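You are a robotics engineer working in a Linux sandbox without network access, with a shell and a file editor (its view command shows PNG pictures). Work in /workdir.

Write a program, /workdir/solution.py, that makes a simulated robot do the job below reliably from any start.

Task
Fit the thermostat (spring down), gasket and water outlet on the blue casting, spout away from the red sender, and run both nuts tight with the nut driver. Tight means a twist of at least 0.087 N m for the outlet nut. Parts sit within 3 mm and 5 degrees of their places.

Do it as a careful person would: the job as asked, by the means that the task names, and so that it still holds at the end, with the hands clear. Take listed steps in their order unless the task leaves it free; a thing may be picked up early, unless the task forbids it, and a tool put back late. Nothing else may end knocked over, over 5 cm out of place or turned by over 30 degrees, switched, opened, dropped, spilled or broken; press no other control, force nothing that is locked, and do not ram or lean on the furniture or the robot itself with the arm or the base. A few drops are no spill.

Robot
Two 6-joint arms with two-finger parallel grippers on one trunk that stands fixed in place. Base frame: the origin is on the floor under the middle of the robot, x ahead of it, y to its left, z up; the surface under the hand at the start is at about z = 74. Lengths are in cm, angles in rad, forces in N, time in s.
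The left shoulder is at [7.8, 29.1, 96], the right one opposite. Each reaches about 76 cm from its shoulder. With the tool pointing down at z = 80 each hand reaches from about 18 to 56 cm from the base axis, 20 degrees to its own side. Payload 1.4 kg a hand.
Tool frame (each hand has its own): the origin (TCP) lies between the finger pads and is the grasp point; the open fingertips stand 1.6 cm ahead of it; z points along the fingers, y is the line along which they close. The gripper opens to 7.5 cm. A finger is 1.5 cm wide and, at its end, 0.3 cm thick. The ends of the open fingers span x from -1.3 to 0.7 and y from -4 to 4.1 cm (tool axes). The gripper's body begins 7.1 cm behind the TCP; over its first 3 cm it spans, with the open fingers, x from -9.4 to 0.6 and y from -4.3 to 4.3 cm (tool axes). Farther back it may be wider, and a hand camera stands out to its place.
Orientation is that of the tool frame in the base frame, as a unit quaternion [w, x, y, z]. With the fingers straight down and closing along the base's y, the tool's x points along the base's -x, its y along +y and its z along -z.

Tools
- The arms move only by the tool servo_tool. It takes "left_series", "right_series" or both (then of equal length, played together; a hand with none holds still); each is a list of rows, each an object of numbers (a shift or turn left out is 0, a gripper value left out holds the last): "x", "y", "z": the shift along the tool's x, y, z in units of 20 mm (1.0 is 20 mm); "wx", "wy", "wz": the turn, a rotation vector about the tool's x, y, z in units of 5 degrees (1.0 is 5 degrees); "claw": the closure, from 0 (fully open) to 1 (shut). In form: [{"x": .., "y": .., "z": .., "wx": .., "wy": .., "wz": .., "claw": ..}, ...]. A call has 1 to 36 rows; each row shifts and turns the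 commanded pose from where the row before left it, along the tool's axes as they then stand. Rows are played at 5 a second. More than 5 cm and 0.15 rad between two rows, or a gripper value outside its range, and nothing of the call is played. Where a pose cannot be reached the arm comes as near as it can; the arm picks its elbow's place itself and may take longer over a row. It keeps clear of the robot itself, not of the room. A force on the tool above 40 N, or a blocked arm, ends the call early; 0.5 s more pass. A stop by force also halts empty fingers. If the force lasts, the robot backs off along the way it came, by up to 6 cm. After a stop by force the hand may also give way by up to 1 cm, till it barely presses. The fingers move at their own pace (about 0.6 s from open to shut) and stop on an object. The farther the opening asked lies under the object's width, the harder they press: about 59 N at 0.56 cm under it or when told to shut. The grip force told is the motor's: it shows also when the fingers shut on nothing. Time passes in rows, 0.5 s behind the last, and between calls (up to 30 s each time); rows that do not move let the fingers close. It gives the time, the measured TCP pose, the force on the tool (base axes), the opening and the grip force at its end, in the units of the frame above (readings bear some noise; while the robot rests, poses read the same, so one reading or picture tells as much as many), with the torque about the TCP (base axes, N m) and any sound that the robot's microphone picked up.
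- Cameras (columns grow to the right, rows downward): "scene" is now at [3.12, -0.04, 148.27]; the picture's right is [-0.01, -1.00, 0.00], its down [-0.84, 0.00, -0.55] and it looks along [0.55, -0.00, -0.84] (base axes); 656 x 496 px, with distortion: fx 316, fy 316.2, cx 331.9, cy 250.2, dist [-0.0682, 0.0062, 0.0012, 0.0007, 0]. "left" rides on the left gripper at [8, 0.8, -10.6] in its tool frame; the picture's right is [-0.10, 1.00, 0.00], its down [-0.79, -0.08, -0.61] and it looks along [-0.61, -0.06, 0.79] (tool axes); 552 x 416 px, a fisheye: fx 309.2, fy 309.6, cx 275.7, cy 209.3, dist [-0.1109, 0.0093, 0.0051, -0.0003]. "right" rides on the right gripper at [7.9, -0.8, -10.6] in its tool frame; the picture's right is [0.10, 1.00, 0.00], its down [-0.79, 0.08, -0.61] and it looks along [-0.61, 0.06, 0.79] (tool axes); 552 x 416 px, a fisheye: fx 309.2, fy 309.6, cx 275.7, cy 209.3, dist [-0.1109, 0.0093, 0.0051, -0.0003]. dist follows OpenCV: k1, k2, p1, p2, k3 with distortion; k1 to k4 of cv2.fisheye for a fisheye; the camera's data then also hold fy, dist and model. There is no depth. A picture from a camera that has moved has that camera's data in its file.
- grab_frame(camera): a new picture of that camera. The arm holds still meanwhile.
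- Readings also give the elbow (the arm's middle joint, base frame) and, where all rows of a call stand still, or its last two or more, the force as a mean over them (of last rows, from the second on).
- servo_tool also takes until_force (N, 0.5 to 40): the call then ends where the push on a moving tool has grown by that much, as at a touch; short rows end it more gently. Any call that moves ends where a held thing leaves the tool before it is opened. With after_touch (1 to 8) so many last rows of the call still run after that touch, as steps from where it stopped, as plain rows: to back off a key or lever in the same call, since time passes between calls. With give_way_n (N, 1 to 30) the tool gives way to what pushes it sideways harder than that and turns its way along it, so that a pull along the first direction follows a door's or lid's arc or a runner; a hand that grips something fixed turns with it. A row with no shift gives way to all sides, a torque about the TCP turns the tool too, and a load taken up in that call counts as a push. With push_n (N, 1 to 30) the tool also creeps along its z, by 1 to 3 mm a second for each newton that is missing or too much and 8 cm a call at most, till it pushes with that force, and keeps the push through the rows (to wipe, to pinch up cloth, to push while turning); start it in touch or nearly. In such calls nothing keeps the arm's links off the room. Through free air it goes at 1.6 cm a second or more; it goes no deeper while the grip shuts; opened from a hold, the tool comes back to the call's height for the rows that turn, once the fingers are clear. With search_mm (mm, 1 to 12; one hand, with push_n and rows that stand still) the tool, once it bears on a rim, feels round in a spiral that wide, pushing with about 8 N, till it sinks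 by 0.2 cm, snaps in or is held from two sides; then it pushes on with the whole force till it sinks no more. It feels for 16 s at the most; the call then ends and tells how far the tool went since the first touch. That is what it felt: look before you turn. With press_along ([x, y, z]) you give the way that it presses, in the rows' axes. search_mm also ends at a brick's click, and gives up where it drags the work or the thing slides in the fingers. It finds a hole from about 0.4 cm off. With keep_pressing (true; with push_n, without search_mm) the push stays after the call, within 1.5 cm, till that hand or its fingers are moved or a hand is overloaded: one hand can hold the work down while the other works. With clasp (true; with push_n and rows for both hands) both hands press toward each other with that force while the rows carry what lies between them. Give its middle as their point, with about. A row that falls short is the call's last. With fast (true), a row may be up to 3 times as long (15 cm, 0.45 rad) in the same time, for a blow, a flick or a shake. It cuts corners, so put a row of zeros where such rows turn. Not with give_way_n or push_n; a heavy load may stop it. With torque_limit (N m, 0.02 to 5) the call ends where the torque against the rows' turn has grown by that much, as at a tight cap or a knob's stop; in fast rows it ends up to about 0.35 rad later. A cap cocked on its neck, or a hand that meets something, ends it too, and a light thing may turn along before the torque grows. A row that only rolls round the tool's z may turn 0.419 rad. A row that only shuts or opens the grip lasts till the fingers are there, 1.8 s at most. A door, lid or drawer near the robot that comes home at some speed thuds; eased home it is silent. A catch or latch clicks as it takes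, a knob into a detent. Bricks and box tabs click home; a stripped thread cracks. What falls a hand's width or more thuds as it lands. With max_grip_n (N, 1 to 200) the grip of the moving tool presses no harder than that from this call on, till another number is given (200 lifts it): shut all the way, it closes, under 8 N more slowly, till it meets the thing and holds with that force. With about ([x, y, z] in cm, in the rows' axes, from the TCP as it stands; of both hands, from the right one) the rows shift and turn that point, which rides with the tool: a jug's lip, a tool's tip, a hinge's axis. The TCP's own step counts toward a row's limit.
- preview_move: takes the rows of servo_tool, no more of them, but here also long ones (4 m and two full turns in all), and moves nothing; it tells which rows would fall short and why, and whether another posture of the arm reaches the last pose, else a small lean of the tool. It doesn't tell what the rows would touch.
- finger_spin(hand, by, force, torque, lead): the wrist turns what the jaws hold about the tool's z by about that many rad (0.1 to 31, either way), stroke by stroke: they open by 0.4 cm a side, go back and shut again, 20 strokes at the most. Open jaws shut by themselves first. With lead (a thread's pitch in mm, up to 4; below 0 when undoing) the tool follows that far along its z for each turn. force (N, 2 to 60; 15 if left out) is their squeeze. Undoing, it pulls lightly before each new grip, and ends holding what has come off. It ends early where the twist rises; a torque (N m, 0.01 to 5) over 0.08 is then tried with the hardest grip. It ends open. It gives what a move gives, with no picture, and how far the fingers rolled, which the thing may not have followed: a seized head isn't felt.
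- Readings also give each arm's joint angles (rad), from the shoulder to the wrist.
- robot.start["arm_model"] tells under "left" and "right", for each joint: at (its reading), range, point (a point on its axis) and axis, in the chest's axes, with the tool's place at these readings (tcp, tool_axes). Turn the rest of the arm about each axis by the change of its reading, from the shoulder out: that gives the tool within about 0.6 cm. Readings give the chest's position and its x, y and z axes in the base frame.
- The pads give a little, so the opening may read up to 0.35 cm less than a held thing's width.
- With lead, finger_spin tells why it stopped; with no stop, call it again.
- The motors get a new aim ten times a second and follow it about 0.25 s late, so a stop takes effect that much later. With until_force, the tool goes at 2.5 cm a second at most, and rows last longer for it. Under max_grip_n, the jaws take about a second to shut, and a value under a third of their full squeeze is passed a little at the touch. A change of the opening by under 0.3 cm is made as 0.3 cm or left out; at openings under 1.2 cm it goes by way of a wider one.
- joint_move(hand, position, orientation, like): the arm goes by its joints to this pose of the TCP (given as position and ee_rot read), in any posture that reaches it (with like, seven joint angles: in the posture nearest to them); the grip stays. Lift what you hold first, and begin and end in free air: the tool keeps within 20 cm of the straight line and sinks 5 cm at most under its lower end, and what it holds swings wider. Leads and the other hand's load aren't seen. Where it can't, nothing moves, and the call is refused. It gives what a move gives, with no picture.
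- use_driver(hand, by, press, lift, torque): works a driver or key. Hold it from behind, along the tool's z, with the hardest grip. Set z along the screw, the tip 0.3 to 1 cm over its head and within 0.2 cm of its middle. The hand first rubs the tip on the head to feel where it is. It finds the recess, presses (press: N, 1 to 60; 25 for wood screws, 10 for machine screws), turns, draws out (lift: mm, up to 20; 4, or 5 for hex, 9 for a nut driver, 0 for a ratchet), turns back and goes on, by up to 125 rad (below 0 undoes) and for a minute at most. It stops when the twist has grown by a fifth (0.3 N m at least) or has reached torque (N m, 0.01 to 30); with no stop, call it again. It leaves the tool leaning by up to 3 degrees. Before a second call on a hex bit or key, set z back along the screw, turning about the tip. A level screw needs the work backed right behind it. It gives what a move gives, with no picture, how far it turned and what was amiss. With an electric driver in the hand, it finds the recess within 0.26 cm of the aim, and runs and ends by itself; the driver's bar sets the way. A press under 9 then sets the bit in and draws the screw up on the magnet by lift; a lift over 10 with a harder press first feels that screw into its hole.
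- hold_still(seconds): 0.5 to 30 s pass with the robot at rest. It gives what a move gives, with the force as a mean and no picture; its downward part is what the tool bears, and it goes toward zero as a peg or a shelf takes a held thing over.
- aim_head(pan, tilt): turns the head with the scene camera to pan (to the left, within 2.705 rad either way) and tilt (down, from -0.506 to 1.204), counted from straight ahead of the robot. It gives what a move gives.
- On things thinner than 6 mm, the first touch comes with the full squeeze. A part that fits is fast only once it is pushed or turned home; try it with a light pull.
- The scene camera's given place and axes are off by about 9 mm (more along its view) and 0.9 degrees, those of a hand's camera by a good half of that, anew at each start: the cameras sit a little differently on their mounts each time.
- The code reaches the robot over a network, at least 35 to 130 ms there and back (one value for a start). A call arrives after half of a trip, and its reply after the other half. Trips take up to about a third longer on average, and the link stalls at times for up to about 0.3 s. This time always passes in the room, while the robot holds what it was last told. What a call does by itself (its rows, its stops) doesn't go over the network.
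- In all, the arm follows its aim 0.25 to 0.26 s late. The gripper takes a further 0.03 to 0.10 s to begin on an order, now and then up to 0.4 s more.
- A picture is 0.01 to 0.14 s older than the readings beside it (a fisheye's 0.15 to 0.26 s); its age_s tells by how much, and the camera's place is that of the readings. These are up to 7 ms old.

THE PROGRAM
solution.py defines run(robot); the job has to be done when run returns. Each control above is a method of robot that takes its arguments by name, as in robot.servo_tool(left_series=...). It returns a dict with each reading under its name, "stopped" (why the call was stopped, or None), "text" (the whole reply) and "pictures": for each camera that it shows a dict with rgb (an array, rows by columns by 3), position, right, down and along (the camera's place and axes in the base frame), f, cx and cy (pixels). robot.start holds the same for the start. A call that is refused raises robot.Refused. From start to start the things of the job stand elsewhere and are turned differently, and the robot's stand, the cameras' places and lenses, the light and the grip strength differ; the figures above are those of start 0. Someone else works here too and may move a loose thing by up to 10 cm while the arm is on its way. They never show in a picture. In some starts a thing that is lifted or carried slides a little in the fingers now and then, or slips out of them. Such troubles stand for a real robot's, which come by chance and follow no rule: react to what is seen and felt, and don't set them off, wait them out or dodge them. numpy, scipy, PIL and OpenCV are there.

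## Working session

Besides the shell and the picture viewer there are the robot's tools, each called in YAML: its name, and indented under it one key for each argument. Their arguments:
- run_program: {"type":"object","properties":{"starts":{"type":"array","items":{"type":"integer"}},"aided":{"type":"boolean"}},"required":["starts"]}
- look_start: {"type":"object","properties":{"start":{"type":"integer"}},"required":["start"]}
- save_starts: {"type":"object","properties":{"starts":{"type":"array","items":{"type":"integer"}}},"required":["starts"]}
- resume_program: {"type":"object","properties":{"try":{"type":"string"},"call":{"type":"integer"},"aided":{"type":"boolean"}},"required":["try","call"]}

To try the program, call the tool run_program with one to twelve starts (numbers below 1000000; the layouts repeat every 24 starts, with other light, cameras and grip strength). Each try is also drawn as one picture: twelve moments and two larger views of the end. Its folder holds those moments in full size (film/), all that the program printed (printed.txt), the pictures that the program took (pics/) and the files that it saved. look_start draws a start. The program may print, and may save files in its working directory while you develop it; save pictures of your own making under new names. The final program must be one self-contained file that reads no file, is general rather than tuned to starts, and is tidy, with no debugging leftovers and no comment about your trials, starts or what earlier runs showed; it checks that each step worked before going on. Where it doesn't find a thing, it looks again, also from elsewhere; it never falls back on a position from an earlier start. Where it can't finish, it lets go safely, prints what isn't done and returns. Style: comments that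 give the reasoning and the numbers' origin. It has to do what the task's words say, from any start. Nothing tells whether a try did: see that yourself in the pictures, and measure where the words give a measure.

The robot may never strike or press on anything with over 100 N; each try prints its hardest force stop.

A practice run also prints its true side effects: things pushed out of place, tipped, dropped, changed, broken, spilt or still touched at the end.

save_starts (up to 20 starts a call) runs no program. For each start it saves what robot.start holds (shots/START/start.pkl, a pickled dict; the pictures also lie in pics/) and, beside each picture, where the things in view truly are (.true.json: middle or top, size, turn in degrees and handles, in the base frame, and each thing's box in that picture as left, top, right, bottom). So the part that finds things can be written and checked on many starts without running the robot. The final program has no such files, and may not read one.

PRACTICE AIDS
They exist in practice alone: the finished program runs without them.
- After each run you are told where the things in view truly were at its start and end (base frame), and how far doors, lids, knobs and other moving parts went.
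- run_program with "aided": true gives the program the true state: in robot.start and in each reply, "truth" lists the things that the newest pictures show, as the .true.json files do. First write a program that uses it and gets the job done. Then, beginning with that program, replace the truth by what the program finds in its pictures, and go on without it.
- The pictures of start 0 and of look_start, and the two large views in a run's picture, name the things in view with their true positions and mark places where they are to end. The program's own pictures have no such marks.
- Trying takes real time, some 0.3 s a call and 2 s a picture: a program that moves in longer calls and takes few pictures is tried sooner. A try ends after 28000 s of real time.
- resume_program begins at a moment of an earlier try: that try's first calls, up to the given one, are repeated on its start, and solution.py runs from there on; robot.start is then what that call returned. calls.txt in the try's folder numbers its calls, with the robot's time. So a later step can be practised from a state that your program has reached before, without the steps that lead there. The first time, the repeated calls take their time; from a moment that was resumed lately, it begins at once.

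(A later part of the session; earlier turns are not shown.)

```bash
cd /workdir && ls && wc -l src/*.py && cat src/10_geometry.py src/20_vision.py
```

```text
an1.py
b.sh
base0.py
bundle.py
cam.py
dev.py
devtools.py
e1.py
e2.py
e3.py
e4.py
e5.py
e6.py
e7.py
e8.py
ed.py
edge.py
fits.pkl
fits2.pkl
hk.py
kin.py
mont.py
pics
runs
shots
solution.py
src
start0
t1.py
t10.py
t11.py
t12.py
t13.py
t14.py
t15.py
t16.py
t17.py
t18.py
t19.py
t2.py
t20.py
t21.py
t22.py
t23.py
t23b.py
t24.py
t25.py
t26.py
t27.py
t28.py
t3.py
t4.py
t5.py
t6.py
t7.py
t8.py
t9.py
t_drv.py
t_drv2.py
t_drv3.py
t_drv4.py
t_fd.py
t_fd2.py
t_fd3.py
t_sl.py
tab.py
up.py
v
v_driver.pkl
views.pkl
views2.pkl
views3.pkl
x.py
   154 src/10_geometry.py
   437 src/20_vision.py
   136 src/30_models.py
    65 src/40_estimate.py
   222 src/50_hand.py
   157 src/55_things.py
   220 src/60_bench.py
   262 src/70_handling.py
   309 src/80_job.py
    17 src/90_run.py
  1979 total
from functools import cached_property
from itertools import product

import cv2
import numpy as np
from scipy.spatial import ConvexHull
from scipy.spatial.transform import Rotation

DEG = np.pi / 180
X, Y, Z = np.eye(3)


class Failed(Exception):
    """A step could not be done."""


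# ---------------------------------------------------------------- poses (4 x 4 matrices, cm)

def unit(v):
    v = np.asarray(v, float)
    return v / (np.linalg.norm(v, axis=-1, keepdims=True) + 1e-12)


def frame(p=(0, 0, 0), rot=None):
    t = np.eye(4)
    t[:3, 3] = p
    if rot is not None:
        t[:3, :3] = rot
    return t


def shift(x, y, z):
    return frame((x, y, z))


def turn(axis, angle=1.0):
    return frame(rot=cv2.Rodrigues(np.asarray(axis, float) * angle)[0])


def rotvec(t):
    return Rotation.from_matrix(t[:3, :3]).as_rotvec()


def inv(t):
    return frame(-t[:3, :3].T @ t[:3, 3], t[:3, :3].T)


def apply(t, points):
    return np.asarray(points, float) @ t[:3, :3].T + t[:3, 3]


def screw(v):
    """The pose that shifts by v[:3] and turns by the rotation vector v[3:]."""
    return frame(v[:3], cv2.Rodrigues(np.asarray(v[3:], float))[0])


def unscrew(t):
    return np.r_[t[:3, 3], rotvec(t)]


def about(point, t):
    """The motion t, taken about a point instead of the origin."""
    return frame(point) @ t @ frame(-np.asarray(point, float))


def blend(a, b, s):
    return frame(a[:3, 3] + s * (b[:3, 3] - a[:3, 3]), (a @ turn(rotvec(inv(a) @ b), s))[:3, :3])


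def gap(a, b):
    """Distance and angle between two poses."""
    return np.linalg.norm(a[:3, 3] - b[:3, 3]), np.linalg.norm(rotvec(inv(a) @ b))


def wrap(angle, period=2 * np.pi):
    return (angle + period / 2) % period - period / 2


def yaw_of(t):
    return np.arctan2(t[1, 0] - t[0, 1], t[0, 0] + t[1, 1])


def tilt_of(t):
    return np.arccos(np.clip(t[2, 2], -1, 1))


DOWN = np.diag([-1.0, 1.0, -1.0, 1.0])


def tool_pose(point, heading, lean):
    """Fingers down at a point, then leaning so that they point along the heading; the jaws stay level."""
    return frame(point) @ turn(Z, heading) @ turn(Y, -lean) @ DOWN


class Linkage:
    """Closed-form kinematics of one arm. Its angles are: base yaw, shoulder, elbow, wrist pitch, wrist swing, roll."""

    def __init__(self, model, chest):
        used = [0, 1, 3, 4, 5, 6]
        at, limits = np.array(model['at'])[used], np.array(model['range'])[used]
        points, axes = np.array(model['point'])[used], unit(np.array(model['axis'])[used])
        # Turn the model into the posture with the upper arm upright and the tool down; read the links off there.
        home = np.array([0, 0, 1, 1, 1, 0]) * np.pi / 2
        t = frame(chest)
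        for i in range(6):
            step = about(points[i], turn(axes[i], home[i] - at[i]))
            points[i], axes[i] = apply(t, points[i]), t[:3, :3] @ axes[i]
            t = t @ step
        tcp = apply(t, model['tcp'])
        wrist = np.r_[points[5, :2], points[4, 2]]
        self.root = np.r_[points[0, :2], points[1, 2]]
        self.offset = points[1, 0] - points[0, 0]
        self.upper = points[2, 2] - points[1, 2]
        fore = points[3] - points[2]
        self.fore, self.bend = np.hypot(fore[0], fore[2]), np.arctan2(fore[0], fore[2])
        self.drop = points[3, 2] - wrist[2]
        self.wrist = (wrist - tcp) * [-1, 0, -1]
        signs = np.sign((axes * [Z, Y, Y, Y, X, Z]).sum(1))
        self.limits = np.sort((limits - home[:, None]) * signs[:, None], axis=1)
        self.limits[2, 0] = max(self.limits[2, 0], 0.3 - self.bend)      # never a straight elbow

    def joints(self, q):
        """Shoulder, elbow, forearm's end and wrist."""
        pitch = np.array([q[1], q[1] + q[2] + self.bend, q[1] + q[2] + q[3] + np.pi])
        links = np.array([self.upper, self.fore, self.drop])
        r = self.offset + np.r_[0, np.cumsum(links * np.sin(pitch))]
        return self.root + np.c_[r * np.cos(q[0]), r * np.sin(q[0]), np.r_[0, np.cumsum(links * np.cos(pitch))]]

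    def forward(self, q):
        rot = (turn(Z, q[0]) @ turn(Y, q[1] + q[2] + q[3]) @ turn(X, q[4]) @ turn(Z, q[5]) @ DOWN)[:3, :3]
        return frame(self.joints(q)[3] - rot @ self.wrist, rot)

    def inverse(self, t):
        """Angles for one pose or a stack of them; nan where the arm is too short."""
        t = np.asarray(t)
        w = t[..., :3, :3] @ self.wrist + t[..., :3, 3] - self.root
        yaw = np.arctan2(w[..., 1], w[..., 0])
        c, s = np.cos(yaw)[..., None], np.sin(yaw)[..., None]
        m = t[..., :3, :3] * [-1, 1, -1]
        ahead, side, up = c * m[..., 0, :] + s * m[..., 1, :], c * m[..., 1, :] - s * m[..., 0, :], m[..., 2, :]
        pitch = np.arctan2(ahead[..., 2], up[..., 2])
        swing = -np.arcsin(np.clip(side[..., 2], -1, 1))
        roll = np.arctan2(side[..., 0], side[..., 1])
        r = np.hypot(w[..., 0], w[..., 1]) - self.offset + self.drop * np.sin(pitch)
        h = w[..., 2] + self.drop * np.cos(pitch)
        with np.errstate(invalid='ignore'):
            knee = np.arccos((r * r + h * h - self.upper ** 2 - self.fore ** 2) / (2 * self.upper * self.fore))
        shoulder = np.arctan2(r, h) - np.arctan2(self.fore * np.sin(knee), self.upper + self.fore * np.cos(knee))
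        elbow = knee - self.bend
        return np.stack([yaw, shoulder, elbow, pitch - shoulder - elbow, swing, roll], -1)

    def room(self, q):
        """How far (rad) the nearest joint is from its end; negative out of reach."""
        return np.nan_to_num(np.minimum(q - self.limits[:, 0], self.limits[:, 1] - q).min(-1), nan=-1.0)


# ---------------------------------------------------------------- shapes

def ring(radius, z=0.0, n=24, start=0.0):
    a = start + np.arange(n) * 2 * np.pi / n
    return np.c_[radius * np.cos(a), radius * np.sin(a), np.full(n, float(z))]


def lathe(profile, n=24, start=0.0):
    """Corner points of a body of revolution; the profile lists (radius, z)."""
    return np.vstack([ring(r, z, n, start) for r, z in profile])


def box(xs, ys, zs):
    return np.array([[x, y, z] for x in xs for y in ys for z in zs], float)


def spaced(line, step):
    """Evenly spaced points along a polyline, with their directions."""
    legs = np.diff(line, axis=0)
    ends = np.r_[0, np.cumsum(np.linalg.norm(legs, axis=1))]
    n = max(1, round(ends[-1] / step))
    s = (np.arange(n) + 0.5) * ends[-1] / n
    i = np.searchsorted(ends, s) - 1
    return line[i] + unit(legs[i]) * (s - ends[i])[:, None], unit(legs[i])


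class Shape:
    """Convex solids, which hide things and are in the way, and the edges by which a camera knows them."""

    def __init__(self, step=0.15):
        self.step = step
        self.solids = []                  # (planes, middle, radius, corners)
        self.edges = np.zeros((0, 18))    # point, direction, two face normals, outward, sharp, paint, solid

    def _note(self, points, along, a, b, out, sharp, paint, solid):
        n = len(points)
        columns = [np.broadcast_to(c, (n, 3)) for c in (points, along, a, b, out)]
        self.edges = np.vstack([self.edges, np.column_stack(columns + [np.broadcast_to(c, n) for c in (sharp, paint, solid)])])

    def solid(self, corners, paint=None, creases=False, step=None):
        """Add a convex solid. With a paint its outline is looked for, with creases its sharp edges too."""
        hull = ConvexHull(corners)
        corners = hull.points
        middle = (corners.min(0) + corners.max(0)) / 2
        planes = hull.equations[np.unique(hull.equations.round(4), axis=0, return_index=True)[1]]
        self.solids.append((planes, middle, np.linalg.norm(corners - middle, axis=1).max(), corners[hull.vertices]))
        if paint is not None:
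            face, side = np.nonzero(hull.neighbors > np.arange(len(hull.simplices))[:, None])
            a, b = hull.equations[face, :3], hull.equations[hull.neighbors[face, side], :3]
            start, end = corners[hull.simplices[face, (side + 1) % 3]], corners[hull.simplices[face, (side + 2) % 3]]
            cos = (a * b).sum(1)
            count = np.where(cos < 0.99999, np.maximum(1, np.linalg.norm(end - start, axis=1) // (step or self.step)), 0).astype(int)
            i = np.repeat(np.arange(len(count)), count)
            s = (np.arange(len(i)) - np.repeat(np.cumsum(count) - count, count) + 0.5) / count[i]
            self._note(start[i] + (end - start)[i] * s[:, None], unit(end - start)[i], a[i], b[i], unit(a + b)[i],
                       creases & (cos[i] < 0.7), paint, len(self.solids) - 1)
        return self

    def line(self, points, normal, paint=0, closed=True, flip=False):
        """Add an edge drawn on the last solid's face; the paint lies to its left, or with flip to its right."""
        points = np.asarray(points, float)
        p, along = spaced(np.vstack([points, points[:1]]) if closed else points, self.step)
        self._note(p, along, normal, normal, np.cross(along, normal) * (-1 if flip else 1), True, paint, len(self.solids) - 1)
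        return self

    def placed(self, t):
        moved = Shape(self.step)
        rot, p = t[:3, :3], t[:3, 3]
        for planes, middle, radius, corners in self.solids:
            normals = planes[:, :3] @ rot.T
            moved.solids.append((np.c_[normals, planes[:, 3] - normals @ p], apply(t, middle), radius, apply(t, corners)))
        moved.edges = self.edges.copy()
        moved.edges[:, :15] = (self.edges[:, :15].reshape(-1, 3) @ rot.T).reshape(-1, 15)
        moved.edges[:, :3] += p
        return moved

    def __add__(self, other):
        both = Shape(self.step)
        both.solids = self.solids + other.solids
        both.edges = np.vstack([self.edges, other.edges])
        both.edges[len(self.edges):, 17] += len(self.solids)
        return both

    def of_paint(self, paint):
        part = Shape()
        part.solids = [self.solids[int(i)] for i in np.unique(self.edges[self.edges[:, 16] == paint, 17])]
        return part

    def outline(self, eye):
        """The edges that face an eye: outlines, and sharp edges seen from both sides."""
        e = self.edges
        look = unit(eye - e[:, :3])
        a, b = (e[:, 6:9] * look).sum(1), (e[:, 9:12] * look).sum(1)
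        rim = (a > 0) != (b > 0)
        keep = rim | ((e[:, 15] > 0) & (np.minimum(a, b) > 0.12))
        e = e[keep]
        e[~rim[keep] & (a != b)[keep], 16] = ANY         # a crease has the same paint on both sides
        return e

    def hides(self, points, eye, owner=None, margin=-0.03):
        """Which points have a solid (grown by the margin) between them and the eye."""
        hidden = np.zeros(len(points), bool)
        rays = points - eye
        length = np.linalg.norm(rays, axis=1) + 1e-9
        for k, (planes, middle, radius, _) in enumerate(self.solids):
            nearest = np.clip(rays @ (middle - eye) / length ** 2, 0, 1)
            near = ~hidden & (np.linalg.norm(eye + rays * nearest[:, None] - middle, axis=1) < radius + margin)
            if owner is not None:
                near &= owner != k
            if near.any():
                outside, rate = planes[:, :3] @ eye + planes[:, 3] - margin, rays[near] @ planes[:, :3].T
                s = -outside / np.where(rate == 0, 1e-12, rate)
                hidden[near] = np.where(rate < 0, s, 0).max(1).clip(0) < np.where(rate >= 0, s, 1).min(1).clip(None, 1)
        return hidden

    def clearance(self, points, limit=7.0):
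        """For each point, about how far it is outside all solids (negative inside), up to a limit."""
        flat = np.reshape(points, (-1, 3))
        least = np.full(len(flat), limit)
        low, high = flat.min(0) - limit, flat.max(0) + limit
        for planes, _, _, corners in self.solids:
            a, b = corners.min(0), corners.max(0)
            if (a < high).all() and (b > low).all():
                off = np.linalg.norm(np.maximum(0, np.maximum(a - flat, flat - b)), axis=1)
                near = np.flatnonzero(off < least.clip(1e-9))
                depth = (flat[near] @ planes[:, :3].T + planes[:, 3]).max(1)
                least[near] = np.minimum(least[near], np.where(off[near] > 0, np.maximum(depth, off[near]), depth))
        return least.reshape(np.shape(points)[:-1])


# ---------------------------------------------------------------- pictures

def sample(image, uv):
    """Bilinear look-up at any array of pixel places."""
    flat = np.nan_to_num(uv).reshape(-1, 2).astype(np.float32)
    grid = np.vstack([flat, np.zeros((-len(flat) % 1024, 2), np.float32)]).reshape(-1, 1024, 2)
    values = cv2.remap(image, grid, None, cv2.INTER_LINEAR, borderMode=cv2.BORDER_REPLICATE)
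    return values.reshape((-1,) + image.shape[2:])[:len(flat)].reshape(uv.shape[:-1] + image.shape[2:])


def ramp(x, low, high):
    return np.clip((x - low) / (high - low), 0, 1)


def unbleached(rgb):
    """The cameras wash out bright colours; with this curve the wood has one hue from shade to full light."""
    return rgb / (1 - rgb / 400)


ANY, WOOD, BLUE, GREEN, BRASS, GREY, BROWN, RED, DARK = range(9)


class View:
    """A picture with its lens, the camera's pose and whatever stands in front of it."""

    def __init__(self, picture):
        self.rgb = picture['rgb'].astype(np.float32)
        axes = np.c_[picture['right'], picture['down'], picture['along']]
        self.told = frame(picture['position'], Rotation.from_matrix(axes).as_matrix())
        self.pose = self.told
        self.focal = np.array([picture['f'], picture.get('fy', picture['f'])])
        self.middle = np.array([picture['cx'], picture['cy']])
        self.dist = np.array(picture.get('dist', np.zeros(5)), float)
        self.fisheye = picture.get('model') == 'fisheye'
        self.screen = Shape()             # the own hand, in the camera's frame
        self.balance = np.ones(3, np.float32)
        self.maps = {}
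        self.fit, self.strange = None, False      # how the scenery fits, and whether it is plainly elsewhere

    @property
    def eye(self):
        return self.pose[:3, 3]

    @cached_property
    def slopes(self):
        """How the brightness changes to the right and downward, as a share of itself."""
        light = cv2.GaussianBlur(np.log(self.rgb.mean(2) + 10), (0, 0), 1)
        return np.dstack([cv2.Sobel(light, -1, 1, 0), cv2.Sobel(light, -1, 0, 1)])

    def paint(self, paint, blur=0.0):
        """How much each pixel looks like a paint (0 to 1). Colours are told by hue alone, so shade doesn't matter."""
        if not self.maps:
            r, g, b = cv2.split(unbleached(cv2.GaussianBlur(self.rgb, (0, 0), 0.6)) * self.balance)
            total = r + g + b + 8
            warm, yellow = (r - g) / total, (g - b) / total
            # The limits lie midway between the things' (warm, yellow): wood (0.09, 0.14), mat (-0.08, 0.11),
            # outlet (0.01, 0.05), brass (0.2, 0.27), gasket (-0.23, 0.25), casting (-0.11, -0.2), blocks (0.16, 0.11).
            self.maps = {(p, 0.0): m.astype(np.float32) for p, m in {
                WOOD: ramp(warm, -0.04, 0.01) * ramp(warm, 0.19, 0.15) * ramp(yellow, 0.05, 0.09) * ramp(yellow, 0.25, 0.2),
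                BLUE: ramp(yellow, -0.02, -0.08),
                GREEN: ramp(warm, -0.11, -0.17) * ramp(yellow, 0.14, 0.2),
                BRASS: ramp(yellow, 0.175, 0.23) * ramp(warm, 0.02, 0.09),
                GREY: ramp(yellow, 0.11, 0.075) * ramp(yellow, -0.05, 0.0) * ramp(abs(warm - 0.03), 0.085, 0.05),
                BROWN: ramp(warm, 0.11, 0.14) * ramp(warm, 0.35, 0.28) * ramp(yellow, 0.18, 0.14),
                RED: ramp(warm, 0.25, 0.35),
                DARK: ramp(total / cv2.dilate(total, np.ones((15, 15))), 0.7, 0.4)}.items()}
        if (paint, blur) not in self.maps:
            self.maps[paint, blur] = cv2.GaussianBlur(self.maps[paint, 0.0], (0, 0), blur)
        return self.maps[paint, blur]

    def cast(self, wood):
        """The gains that take out the camera's colour cast, given points that show bare wood; None if too few do."""
        colours = sample(self.rgb, self.pixels(wood[self.shows(wood)]))
        # Near white the colours are clipped and tell nothing.
        colours = unbleached(colours[(colours[:, 0] > 1.12 * colours[:, 2]) & (colours[:, 0] < 210)]) + 1
        if len(colours) > 40:
            return [0.44, 0.35, 0.21] / np.median(colours / colours.sum(1, keepdims=True), axis=0)
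        return None

    def lens(self, p):
        k = self.dist
        if self.fisheye:
            r = np.hypot(p[..., 0], p[..., 1]) + 1e-12
            t = np.arctan2(r, p[..., 2])
            bent = t * np.polyval([k[3], k[2], k[1], k[0], 1], t * t)
            return p[..., :2] * (bent / r)[..., None] * self.focal + self.middle
        x, y = (np.clip(p[..., i] / np.maximum(p[..., 2], 1e-3), -1.6, 1.6) for i in (0, 1))
        r2 = x * x + y * y
        g = 1 + r2 * (k[0] + r2 * (k[1] + r2 * k[4]))
        return np.stack([x * g + 2 * k[2] * x * y + k[3] * (r2 + 2 * x * x),
                         y * g + k[2] * (r2 + 2 * y * y) + 2 * k[3] * x * y], -1) * self.focal + self.middle

    def pixels(self, points):
        return self.lens((np.asarray(points, float) - self.eye) @ self.pose[:3, :3])

    def rays(self, uv):
        """Unit rays through pixels, by iterating the lens."""
        want = (np.reshape(uv, (-1, 2)) - self.middle) / self.focal
        guess = want.copy()
        for _ in range(20):
            r = np.linalg.norm(guess, axis=1, keepdims=True) + 1e-12
            ray = np.c_[guess * np.sin(r) / r, np.cos(r)] if self.fisheye else unit(np.c_[guess, np.ones(len(guess))])
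            guess += want - (self.lens(ray) - self.middle) / self.focal
        return ray @ self.pose[:3, :3].T

    def on_level(self, uv, z):
        rays = self.rays(uv)
        return self.eye + rays * ((z - self.eye[2]) / np.minimum(rays[:, 2], -1e-3))[:, None]

    def inside(self, uv, border=4):
        # A fisheye's picture is a disc of 0.93 focal lengths in radius.
        within = (uv > border).all(-1) & (uv < np.array(self.rgb.shape[1::-1]) - 1 - border).all(-1)
        return within & (np.linalg.norm((uv - self.middle) / self.focal, axis=-1) < (0.9 if self.fisheye else 1.3))

    def shows(self, points, others=None):
        """Which points are in the picture and not behind the own hand or the other things."""
        points = np.reshape(points, (-1, 3))
        seen = self.inside(self.pixels(points)) & ~self.screen.hides(apply(inv(self.pose), points), np.zeros(3), margin=0.08)
        return seen if others is None else seen & ~others.hides(points, self.eye)

    def patches(self, paint, size, others):
        """The middles (px) of the patches of a paint that are about `size` cm wide or more, but for known things."""
        cell = 0.15 if size < 1 else 0.3
        grid = np.stack(np.meshgrid(np.arange(-28, 21, cell), np.arange(-46, 46, cell), [-5.0]), -1)[:, :, 0]
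        uv = self.pixels(grid)
        mask = (sample(self.paint(paint), uv) > 0.5) & self.inside(uv)
        mask[mask] = ~(others.hides(grid[mask], self.eye, margin=0.35)
                       | self.screen.hides(apply(inv(self.pose), grid[mask]), np.zeros(3), margin=0.3))

        def disc(width):
            return cv2.getStructuringElement(cv2.MORPH_ELLIPSE, (int(width / cell) | 1,) * 2)

        # Rings are closed up, except by the grey of the outlet, which has none and whose hue also shows in specks.
        mask = cv2.morphologyEx(mask.astype(np.uint8), cv2.MORPH_CLOSE, disc(0.3 if paint == GREY else 1.8 * size))
        count, labels, stats, _ = cv2.connectedComponentsWithStats(cv2.morphologyEx(mask, cv2.MORPH_OPEN, disc(0.7 * size)))
        return [uv[labels == i].mean(0) for i in range(1, count) if stats[i, 4] * cell ** 2 < 25 * size ** 2]

    def edges_of(self, shape, t, others=None, cell=3.0):
        """The edges of a shape at pose t that this picture should show, about one per cell of pixels."""
        eye = apply(inv(t), self.eye)
        e = shape.outline(eye)
        uv = self.pixels(apply(t, e[:, :3]))
        keep = np.flatnonzero(self.inside(uv))
        e = e[keep[np.unique((uv[keep] // cell) @ [1, 1000], return_index=True)[1]]]
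        e = e[~shape.hides(e[:, :3], eye, e[:, 17])]
        return e[self.shows(apply(t, e[:, :3]), others)]

    def normals(self, edges, t):
        """Where edges fall in the picture, and their outward normals there."""
        p = apply(t, edges[:, :3])
        uv = self.pixels(p)
        along = unit(self.pixels(p + 0.01 * edges[:, 3:6] @ t[:3, :3].T) - uv)
        normal = np.c_[along[:, 1], -along[:, 0]]
        out = self.pixels(p + 0.01 * edges[:, 12:15] @ t[:3, :3].T) - uv
        return uv, normal * np.where((normal * out).sum(1) < 0, -1, 1)[:, None]

    def steps(self, uv, normal, paints, reach):
        """The strongest steps in colour along each normal: their offsets (px) and strengths."""
        s = np.arange(-np.ceil(reach) - 1, np.ceil(reach) + 1.1, 0.5)
        along = np.c_[-normal[:, 1], normal[:, 0]][:, None]
        places = uv[:, None] + s[:, None] * normal[:, None]
        profile = sum(sample(self.rgb, places + k * along) for k in (-0.8, 0, 0.8)) / 3
        slope = np.linalg.norm(profile[:, 2:] - profile[:, :-2], axis=2)
        a, b, c = slope[:, :-2], slope[:, 1:-1], slope[:, 2:]
        offset = s[2:-2] + 0.25 * (a - c) / np.minimum(a - 2 * b + c, -1e-6)
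        # Below 3 grey levels a pixel a step is grain; beyond some 20 it is no surer for being stronger.
        strength = np.where((b >= a) & (b > c), ramp(b, 2.5, 6) * (0.4 + 0.6 * b / (b + 12)), 0)
        for paint in np.unique(paints[paints != ANY]):
            like = sample(self.paint(int(paint)), places[paints == paint])
            like = np.pad(like, ((0, 0), (2, 2)), 'edge')
            strength[paints == paint] *= 0.3 + 0.7 * ramp(like[:, :-8] - like[:, 8:], 0, 0.4)
        best = np.argsort(-strength, axis=1)[:, :3 if reach < 5 else 5]
        return np.take_along_axis(offset, best, 1), np.take_along_axis(strength, best, 1)


class Fit:
    """A pose found by edges: its change x from the guess, the covariance of x, and the share of edges met."""

    def __init__(self, pose, x, cov, share, count, painted):
        self.pose, self.x, self.cov, self.share, self.count = pose, x, cov, share, count
        # Right fits meet 0.7 to 0.95 of their edges and have the paint inside; grain alone meets up to 0.45.
        self.merit = share * ramp(painted, 0.1, 0.4) * ramp(count, 8, 25)


def covariance(spread):
    return (np.diag(np.square(spread)) if np.ndim(spread) == 1 else spread) + 1e-10 * np.eye(6)


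def fit_edges(shape, guess, views, prior, others=None, start=None, widest=6.0, weigh=None):
    """Slide a shape's edges onto the pictures' edges. The pose is guess @ screw(x), with x ~ N(0, prior)."""
    prior = covariance(prior)
    stiff = np.linalg.inv(prior)
    x = np.zeros(6) if start is None else np.array(start, float)
    cov, share, count, painted = prior, 0.0, 0, []
    reaches = [r for r in (14, 9, 6, 4, 3, 2) if r <= widest] + [2, 1.5]
    for k, reach in enumerate(reaches):
        t = guess @ screw(x)
        if k in (0, len(reaches) - 3):
            edges = [v.edges_of(shape, t, others) for v in views]
        nudged = [guess @ screw(x + 1e-4 * d) for d in np.eye(6)]
        jac, offsets, strengths, weights, painted = [], [], [], [], []
        for v, e in zip(views, edges):
            if len(e):
                uv, normal = v.normals(e, t)
                jac.append(np.stack([((v.pixels(apply(n, e[:, :3])) - uv) * normal).sum(1) * 1e4 for n in nudged], 1))
                offset, strength = v.steps(uv, normal, e[:, 16], reach)
                offsets.append(offset)
                strengths.append(strength)
                weights.append(np.ones(len(e)) if weigh is None else weigh(e))
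                if k == len(reaches) - 1:
                    for paint in set(e[:, 16]) - {ANY}:
                        inside = np.array([uv - 1.5 * normal, uv - 3 * normal])[:, e[:, 16] == paint]
                        painted += list(sample(v.paint(int(paint)), inside).max(0))
        if not jac:
            break
        jac, offsets, strengths, weights = (np.concatenate(a) for a in (jac, offsets, strengths, weights))
        dx = np.zeros(6)
        for width in np.geomspace(0.6 * reach, max(0.3 * reach, 0.55), 4):
            # Each edge point is shared among its candidate steps and the chance that none is right.
            match = strengths * np.exp(-0.5 * ((offsets - (jac @ dx)[:, None]) / width) ** 2)
            total = match.sum(1)
            aim = (match * offsets).sum(1) / (total + 1e-9)
            # Neighbouring points err alike, so each counts as a reading with an error of 1.2 px.
            w = weights * total / (total + 0.15) / max(1.2, width) ** 2
            info = jac.T @ (jac * w[:, None])
            cov = np.linalg.inv(info + stiff)
            dx = cov @ (jac.T @ (w * aim) - stiff @ x)
        x = x + dx
        met = (strengths * np.exp(-0.5 * ((offsets - (jac @ dx)[:, None]) / 0.7) ** 2)).max(1)
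        share, count = np.average(ramp(met, 0.05, 0.45), weights=weights + 1e-9), len(met)
    return Fit(guess @ screw(x), x, cov, share, count, np.mean(painted) if painted else 1.0)


def search_paint(shape, guess, views, prior, others=None):
    """Draw many poses from the prior and close in on those whose outline has the right colours on its inside.

    Returns the best change x from the guess (see fit_edges) and its score, from 0 to 1."""
    root = np.linalg.cholesky(covariance(prior))
    parts = []
    for v in views:
        e = v.edges_of(shape, guess, others)
        e = e[e[:, 16] != ANY]
        e = e[::len(e) // 400 + 1]
        if len(e):
            uv, normal = v.normals(e, guess)
            rate = np.stack([(v.pixels(apply(guess @ screw(1e-3 * d), e[:, :3])) - uv) * 1e3 for d in root.T])
            parts += [(v, int(p), uv[i], normal[i], rate[:, i]) for p in np.unique(e[:, 16]) for i in [e[:, 16] == p]]
    if not parts:
        return np.zeros(6), 0.0
    reach = np.sqrt(np.median(np.concatenate([(rate ** 2).sum((0, 2)) for *_, rate in parts])))
    size = np.sqrt(np.concatenate([uv for _, _, uv, *_ in parts]).var(0).sum())
    dice = np.random.default_rng(0)
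    z, spread = np.zeros((1, 6)), 1.3
    while True:
        z = np.vstack([z, z[dice.integers(len(z), size=1500)] + spread * dice.normal(size=(1500, 6))])
        blur = float(np.clip(round(min(0.3 * reach * spread, 0.3 * size)), 1, 10))
        score = 0
        for v, paint, uv, normal, rate in parts:
            places = uv + np.tensordot(z, rate, 1)
            colour = v.paint(paint, blur)
            score += (sample(colour, places - 1.5 * blur * normal) - sample(colour, places + 1.5 * blur * normal)).sum(1)
        score = score / sum(len(uv) for _, _, uv, *_ in parts)
        best = np.argsort(-score + 0.003 * (z * z).sum(1))[:20]
        z, spread = z[best], 0.6 * spread
        if reach * spread < 1.0:
            return root @ z[0], score[best[0]]


def search_edges(shape, guess, view, shifts, others=None):
    """Of many shifts of a guess, the one that best lays its edges on slopes of brightness; returns a score and the pose."""
    e = view.edges_of(shape, guess, others, 4.0)
    if len(e) < 8:
        return 0.0, guess
    uv = view.pixels(apply(guess, e[:, :3]) + shifts[:, None])
    across = abs((sample(view.slopes, uv) * view.normals(e, guess)[1]).sum(2))
    score = (np.minimum(across, 0.8) * view.inside(uv)).mean(1)
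    return score.max(), frame(shifts[score.argmax()]) @ guess


def locate(shape, guess, views, prior, others=None, weigh=None, draws=6):
    """Fit edges from several beginnings, since parallel edges a few pixels apart can trap a single fit."""
    prior = covariance(prior)
    starts = [None, search_paint(shape, guess, views, prior, others)[0]]
    starts += list(np.random.default_rng(1).multivariate_normal(np.zeros(6), prior, draws))
    fits = [fit_edges(shape, guess, views, prior, others, x, 4, weigh) for x in starts]
    most = max(f.count for f in fits)
    return max(fits, key=lambda f: f.share * min(f.count, 0.8 * most) - 0.3 * f.x @ np.linalg.solve(prior, f.x))


def sweep(shape, guess, view, paint, reach):
    """Slide a guess over the table to where its outline best encloses the paint; returns a score and the pose."""
    e = shape.outline(apply(inv(guess), view.eye))
    e = e[e[:, 16] == paint]
    e = e[::len(e) // 120 + 1]
    e = e[~shape.hides(e[:, :3], apply(inv(guess), view.eye), e[:, 17])]
    if not len(e):
        return 0.0, guess
    uv, normal = view.normals(e, guess)
    rate = np.stack([view.pixels(apply(guess, e[:, :3]) + 0.1 * d) - uv for d in (X, Y)]) * 10
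    steps = np.linspace(-reach, reach, 15)
    shifts = np.stack(np.meshgrid(steps, steps), -1).reshape(-1, 2)
    blur = float(np.clip(round(abs(rate).mean() * reach / 5), 1, 6))
    places, colour = uv + np.tensordot(shifts, rate, 1), view.paint(paint, blur)
    score = (sample(colour, places - 1.5 * blur * normal) - sample(colour, places + 1.5 * blur * normal)).mean(1)
    return score.max(), shift(*shifts[score.argmax()], 0) @ guess
```

```bash
cd /workdir && cat src/70_handling.py
```

```text
# ---------------------------------------------------------------- taking things and putting them down

HOVER = 3.5


class Handling(Bench):

    def free_place(self, thing):
        if thing is self.gasket:      # it is hard to pinch off a bare top
            return thing.home
        reach = np.linalg.norm(thing.corners[:, :2], axis=1).max()
        obstacles = self.all_but(thing)
        places = []
        for x, y in box(np.arange(-22, 15, 2), np.arange(-28, 29, 2), [0])[:, :2]:
            level = BOARD_TOP if over_board((x, y)) > 0 else TABLE
            if abs(over_board((x, y))) > max(reach + 0.5, 3):
                around = np.vstack([ring(r, level + 0.7, 12) for r in np.linspace(0, reach + 2, 5)]) + [x, y, 0]
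                if obstacles.clearance(around).min() > 0.65:
                    places.append(np.array([x, y, level]))
        # The hands turn farthest in front of the casting.
        places.sort(key=lambda p: np.linalg.norm(p[:2] - [-16, 0.4 * thing.pose[1, 3]]))
        if not places:
            raise Failed(f'there is no free place for the {thing.name}')
        return frame(places[0])

    def stops(self, thing):
        """Poses in which a thing can be left to be taken anew, and what each costs at least."""
        lying = thing.ways[(thing.ways[:, 2, :3] @ thing.pose[2, :3]).argmax()]
        poses = [(turn(Z, a) @ lying, np.inf) for a in degrees(0, 360, 15)]
        if thing in self.nuts and abs(thing.pose[2, 2]) < 0.9:
            # Let go with a tilt of up to 30 degrees, a nut falls on its face; it would take 48 to fall back.
            poses += [(thing.laid(turn(Z, a) @ turn(X, tilt)), 1 + 2 * tilt ** 2)
                      for a in degrees(0, 360, 15) for tilt in degrees(-30, 31, 15)]
        return self.free_place(thing) @ np.array([[p] for p, _ in poses]), np.array([c for _, c in poses])

    def plan(self, thing, goals, extra=0.0):
        """The best hand, grasp and place to carry a thing to, and whether that is a goal or just a stop on the way.

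        Each goal is a series of poses that must all be had; `extra` adds a cost for each hand and grasp."""
        obstacles = self.all_but(thing) + self.room
        poses = thing.pose @ thing.grasps
        # At a lean of about 25 degrees the camera sees most and the wedge of the fingers is still clear of things.
        lean = np.arccos(-thing.grasps[:, 2, 2]) * np.sign(-thing.grasps[:, 2, 0] + 1e-9)
        style = thing.penalty + np.where(thing.penalty < MAKESHIFT, (lean - 0.45) ** 2, 0)
        taking = style + [self.costs(hand, poses, thing.open, obstacles) for hand in self.hands]
        for cost, hand in zip(taking, self.hands):
            # A hand that is there already needn't look again.
            cost -= 0.3 * np.array([np.isfinite(c) and self.is_over(hand, p) for c, p in zip(cost, poses)])

        def leaving(places, wanted):
            cost = np.full((2, len(places), len(poses)), np.inf)
            for i, hand in enumerate(self.hands):
                tools = places[:, :, None] @ thing.grasps[wanted[i]]
                cost[i][:, wanted[i]] = self.costs(hand, tools, thing.loosened, obstacles).max(1)
            return cost

        fit_for_goal = np.where(thing.penalty < MAKESHIFT, extra, np.inf) + np.zeros((2, 1))
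        places, cost = goals, leaving(goals, np.isfinite(taking + fit_for_goal)) + fit_for_goal[:, None]
        if np.isinf((taking[:, None] + cost).min()):
            onward = leaving(goals, np.isfinite(fit_for_goal)).min(1) + fit_for_goal
            places, to_go = self.stops(thing)
            there = leaving(places, (taking < taking.min() + 1.5) | (thing.penalty <= MAKESHIFT))
            # Work back from the goals: each round allows one more stop.
            for _ in range(3):
                to_go = np.minimum(to_go, 1 + (there + style + onward[:, None]).min((0, 2)))
                cost = there + to_go[:, None]
                onward = np.minimum(onward, cost.min(1))
        total = taking[:, None] + cost
        if np.isinf(total.min()):
            thing.pose = None      # it may have been seen wrongly
            raise Failed(f'the {thing.name} can\'t be reached as it lies')
        hand, place, grasp = np.unravel_index(total.argmin(), total.shape)
        return self.hands[hand], thing.grasps[grasp], places[place, 0], places is goals

    def is_over(self, hand, pose):
        distance, angle = gap(hand.pose, raised(pose, HOVER))
        return distance < 1.5 and angle < 0.3

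    def best_place(self, hand, places, extra=0.0):
        """Of several series of poses for the thing held, the first pose of the easiest; None if none can be had."""
        thing = hand.held
        cost = self.costs(hand, places @ inv(hand.grip), thing.loosened, self.all_but(thing) + self.room).max(1) + extra
        return places[cost.argmin(), 0] if np.isfinite(cost.min()) else None

    def take(self, thing, goals, extra=0.0):
        """Get a thing into a hand that can bring it to one of the goals; returns that hand and goal."""
        seen = False
        for _ in range(14):
            hand = self.holder(thing)
            if hand:
                goal = self.best_place(hand, goals)
                if goal is not None:
                    return hand, goal
                self.put_aside(hand)
            if thing.pose is None:
                self.find(thing)
                seen = False
            hand, grasp, place, final = self.plan(thing, goals, extra)
            if not (seen and self.is_over(hand, thing.pose @ grasp)):
                self.go(hand, raised(thing.pose @ grasp, HOVER), thing.open)
                seen = self.spot(thing, [self.look(hand)])
                continue
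            seen = False
            if not self.pick(hand, thing, grasp):
                continue
            if not final:
                self.set_down(hand, place)
            elif (np.array(gap(inv(hand.grip), grasp)) < [0.5, 0.2]).all():
                return hand, place
        raise Failed(f'the {thing.name} could not be taken')

    def pick(self, hand, thing, grasp):
        """From above a thing: close in, look again, grip and lift. Says whether it is in the hand."""
        hand.line(raised(thing.pose @ grasp, 1.0), opening=thing.open)
        view = self.look(hand)
        fit = locate(thing.shape, thing.pose, [view], spread(thing.pose, 0.12, 0.02, 0.005, 0.05), self.all_but(thing), draws=3)
        if fit.merit < 0.5:
            hand.rise(HOVER - 1)
            return False
        thing.pose = fit.pose
        self.close_on(hand, thing, grasp)
        if thing is self.driver and tilt_of(thing.pose) < 0.3:
            self.find_flats(hand, grasp)
        # The pads give by up to 0.35 cm.
        if not -0.45 < hand.opening - thing.width < 0.3:
            hand.jaws(thing.open)
            hand.rise(HOVER)
            return False
        # Closing has centred it between the pads, and turned the driver's length or a nut's flats along them.
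        hand.held, hand.grasp, hand.grip = thing, grasp, inv(hand.pose) @ thing.pose
        hand.grip[1, 3] = inv(grasp)[1, 3]
        if thing is self.driver:
            axis = hand.grip[:3, 2]
            hand.grip = turn(np.cross(axis, unit(axis * [1, 0, 1]))) @ hand.grip
            hand.grip[1, 3] = 0
        if thing in self.nuts and abs(thing.pose[2, 2]) > 0.9:
            hand.grip = hand.grip @ turn(Z, wrap(np.arctan2(-hand.grip[1, 0], hand.grip[1, 1]), np.pi / 3))
        thing.fitted = False
        thing.last = hand.load
        # A nut that has dropped onto its stud may have caught there.
        self.lift(hand, 0.3 if thing in self.nuts and thing.in_place() else 4.5)
        self.see_held(hand, 0.1)
        return True

    def close_on(self, hand, thing, grasp):
        hand.line(thing.pose @ grasp, 3)
        hand.settle(thing.pose @ grasp)
        hand.jaws(0, thing.squeeze)

    def find_flats(self, hand, grasp):
        """The driver's handle doesn't turn square between the pads, and its turn is hard to see. But the opening tells
        it: 2.65 cm on the flats and 3.06 across the corners. A second grip tells which way."""
        driver, seen, spins = self.driver, self.driver.pose, degrees(-30, 31, 1)
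        misfit, spin = 0.0, 0.0
        for _ in range(3):
            if not 2.73 < hand.opening < 3.2:
                return
            misfit += (3.06 * np.cos(30 * DEG - abs(wrap(spins - spin, 60 * DEG))) - hand.opening) ** 2
            spin = spins[misfit.argmin()]
            hand.jaws(driver.open)
            driver.pose = seen @ turn(Z, spin)
            self.close_on(hand, driver, grasp)

    def lift(self, hand, height):
        """Raise the thing held. A socket binds under the least twist or lean and would take the casting along,
        so the driver is first drawn up with a light pull and a wobble."""
        start = hand.load
        if hand.held is self.driver and tilt_of(start) < 0.3:
            for n in range(4):
                here = raised(start, (hand.load - start)[2, 3])
                leans = [turn([np.cos(0.9 * k), np.sin(0.9 * k), 0], (1.5 + 0.5 * n) * DEG) for k in range(16)]
                hand.guide(*[(raised(here, 0.04 * k) @ lean @ turn(Z, (2 + n) * DEG * (-1) ** (k // 2)), 3 * Z, 1)
                             for k, lean in enumerate(leans)])
                if hand.load[2, 3] > start[2, 3] + 1.0:
                    break
            else:
                raise Failed('the nut driver is stuck')
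        hand.rise(height - (hand.load - start)[2, 3])

    def see_held(self, hand, doubt=0.03):
        """Look at the thing in the hand, which may have slid; returns its pose."""
        thing, view = hand.held, self.look(hand)
        if self.lost(hand):
            raise Failed(f'the {thing.name} is not in the hand')
        others, believed = self.all_but(thing), hand.load

        def seek(pose, spreads, draws):
            grip = inv(hand.pose) @ pose
            rates = np.stack([unscrew(inv(grip) @ screw(1e-4 * d) @ grip) * 1e4 for d in np.eye(6)], 1)
            return locate(thing.in_hand, pose, [view], rates @ covariance(spreads) @ rates.T, others, draws=draws)

        # Between the pads it can shift along the tool's x and z and turn about its y, by up to 2 cm and 25 degrees.
        # Among many fits some look good by chance, so the farther a slide, the clearer it has to show.
        fits = [(seek(believed, [doubt] * 3 + [doubt / 3] * 3, 2), 0), (seek(believed, [0.3, 0.05, 0.3, 0.02, 0.15, 0.02], 6), 0.1)]
        if fits[1][0].merit < 0.78:
            far = min(1.2, 0.5 * thing.size)
            steps = np.linspace(-far, far, 25)
            shifts = box(steps, [0], steps) @ hand.pose[:3, :3].T
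            slid = sorted((search_edges(thing.in_hand, raised(hand.pose @ turn(Y, pivot) @ hand.grip, -sunk), view, shifts, others)
                           for pivot in degrees(-32, 33, 4) for sunk in (0, far)), key=lambda found: -found[0])
            fits += [(seek(pose, [0.15, 0.05, 0.15, 0.02, 0.04, 0.02], 0), 0.2) for _, pose in slid[:6]]
        fit = max(fits, key=lambda pair: pair[0].merit - pair[1])[0]
        if fit.share < 0.4:
            raise Failed(f'the {thing.name} can\'t be made out in the hand')
        hand.grip, thing.last = inv(hand.pose) @ fit.pose, fit.pose
        if (np.array(gap(believed, fit.pose)) > [0.8, 0.25]).any():
            raise Failed(f'the {thing.name} has slid in the fingers')
        return fit.pose

    def lost(self, hand):
        """Whether the jaws have shut on nothing; what they held is then to be looked for below them."""
        if hand.held and hand.opening < 0.5 * hand.held.width:
            hand.held.last, hand.held.pose, hand.held = hand.load, None, None
            return True
        return False

    def bring(self, hand, goal, height):
        """Carry the thing held to `height` above a goal, and correct its place by eye."""
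        if gap(hand.load, raised(goal, height))[0] > 3.5:
            self.go(hand, raised(goal, height + 2) @ inv(hand.grip))
            self.see_held(hand, 0.05)
        for _ in range(3):
            hand.line(raised(goal, height) @ inv(hand.grip), 3)
            believed = hand.load
            if gap(self.see_held(hand), believed)[0] < 0.2:
                break
        hand.settle(raised(goal, height) @ inv(hand.grip), tries=2)

    def rub(self, hand, pose, radius, force):
        """Press the thing held on and lead it round a spiral, out and back, so that it finds its place."""
        radii = radius * np.interp(np.arange(28), [0, 12, 19, 27], [0.3, 1, 1, 0])
        spiral = [shift(r * np.cos(a), r * np.sin(a), 0) @ pose for r, a in zip(radii, degrees(0, 28 * 45, 45))]
        hand.guide((pose, 0 * Z, 3 + int(4 * gap(hand.load, pose)[0])), (pose, -force * Z, 3), *[(p, -force * Z, 1) for p in spiral])

    def let_go(self, hand, room, lift=4.0):
        """Stop pressing, open the jaws and draw them off upward."""
        hand.line(hand.pose)
        hand.held.pose, hand.held = hand.load, None
        hand.jaws(min(WIDEST, hand.opening + room))
        hand.rise(lift)

    def set_down(self, hand, place):
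        thing = hand.held
        self.bring(hand, place, 1.0)
        hand.guide((place, 0 * Z, 6), (place, -2 * Z, 3))
        self.let_go(hand, thing.open - thing.width)
        thing.pose = frame(place[:3, 3], thing.pose[:3, :3])
        self.spot(thing, [self.look(hand)])

    def put_aside(self, hand):
        """Lay down a thing that can't get to its goal as it is held: as it would rest, or else tilted a little."""
        thing, free = hand.held, self.free_place(hand.held)
        ways = thing.ways[thing.ways[:, 2, :3] @ hand.load[2, :3] > -0.4]
        for tilt in degrees(0, 41, 20):
            poses = np.array([thing.laid(turn(Z, a) @ turn(axis, tilt) @ way)
                              for way in ways for axis in ring(1, 0, 6 if tilt else 1) for a in degrees(0, 360, 20)])
            place = self.best_place(hand, free @ poses[:, None], 1 - poses[:, 2, :3] @ hand.load[2, :3])
            if place is not None:
                return self.set_down(hand, place)
        raise Failed(f'the {thing.name} can\'t be laid down')
```

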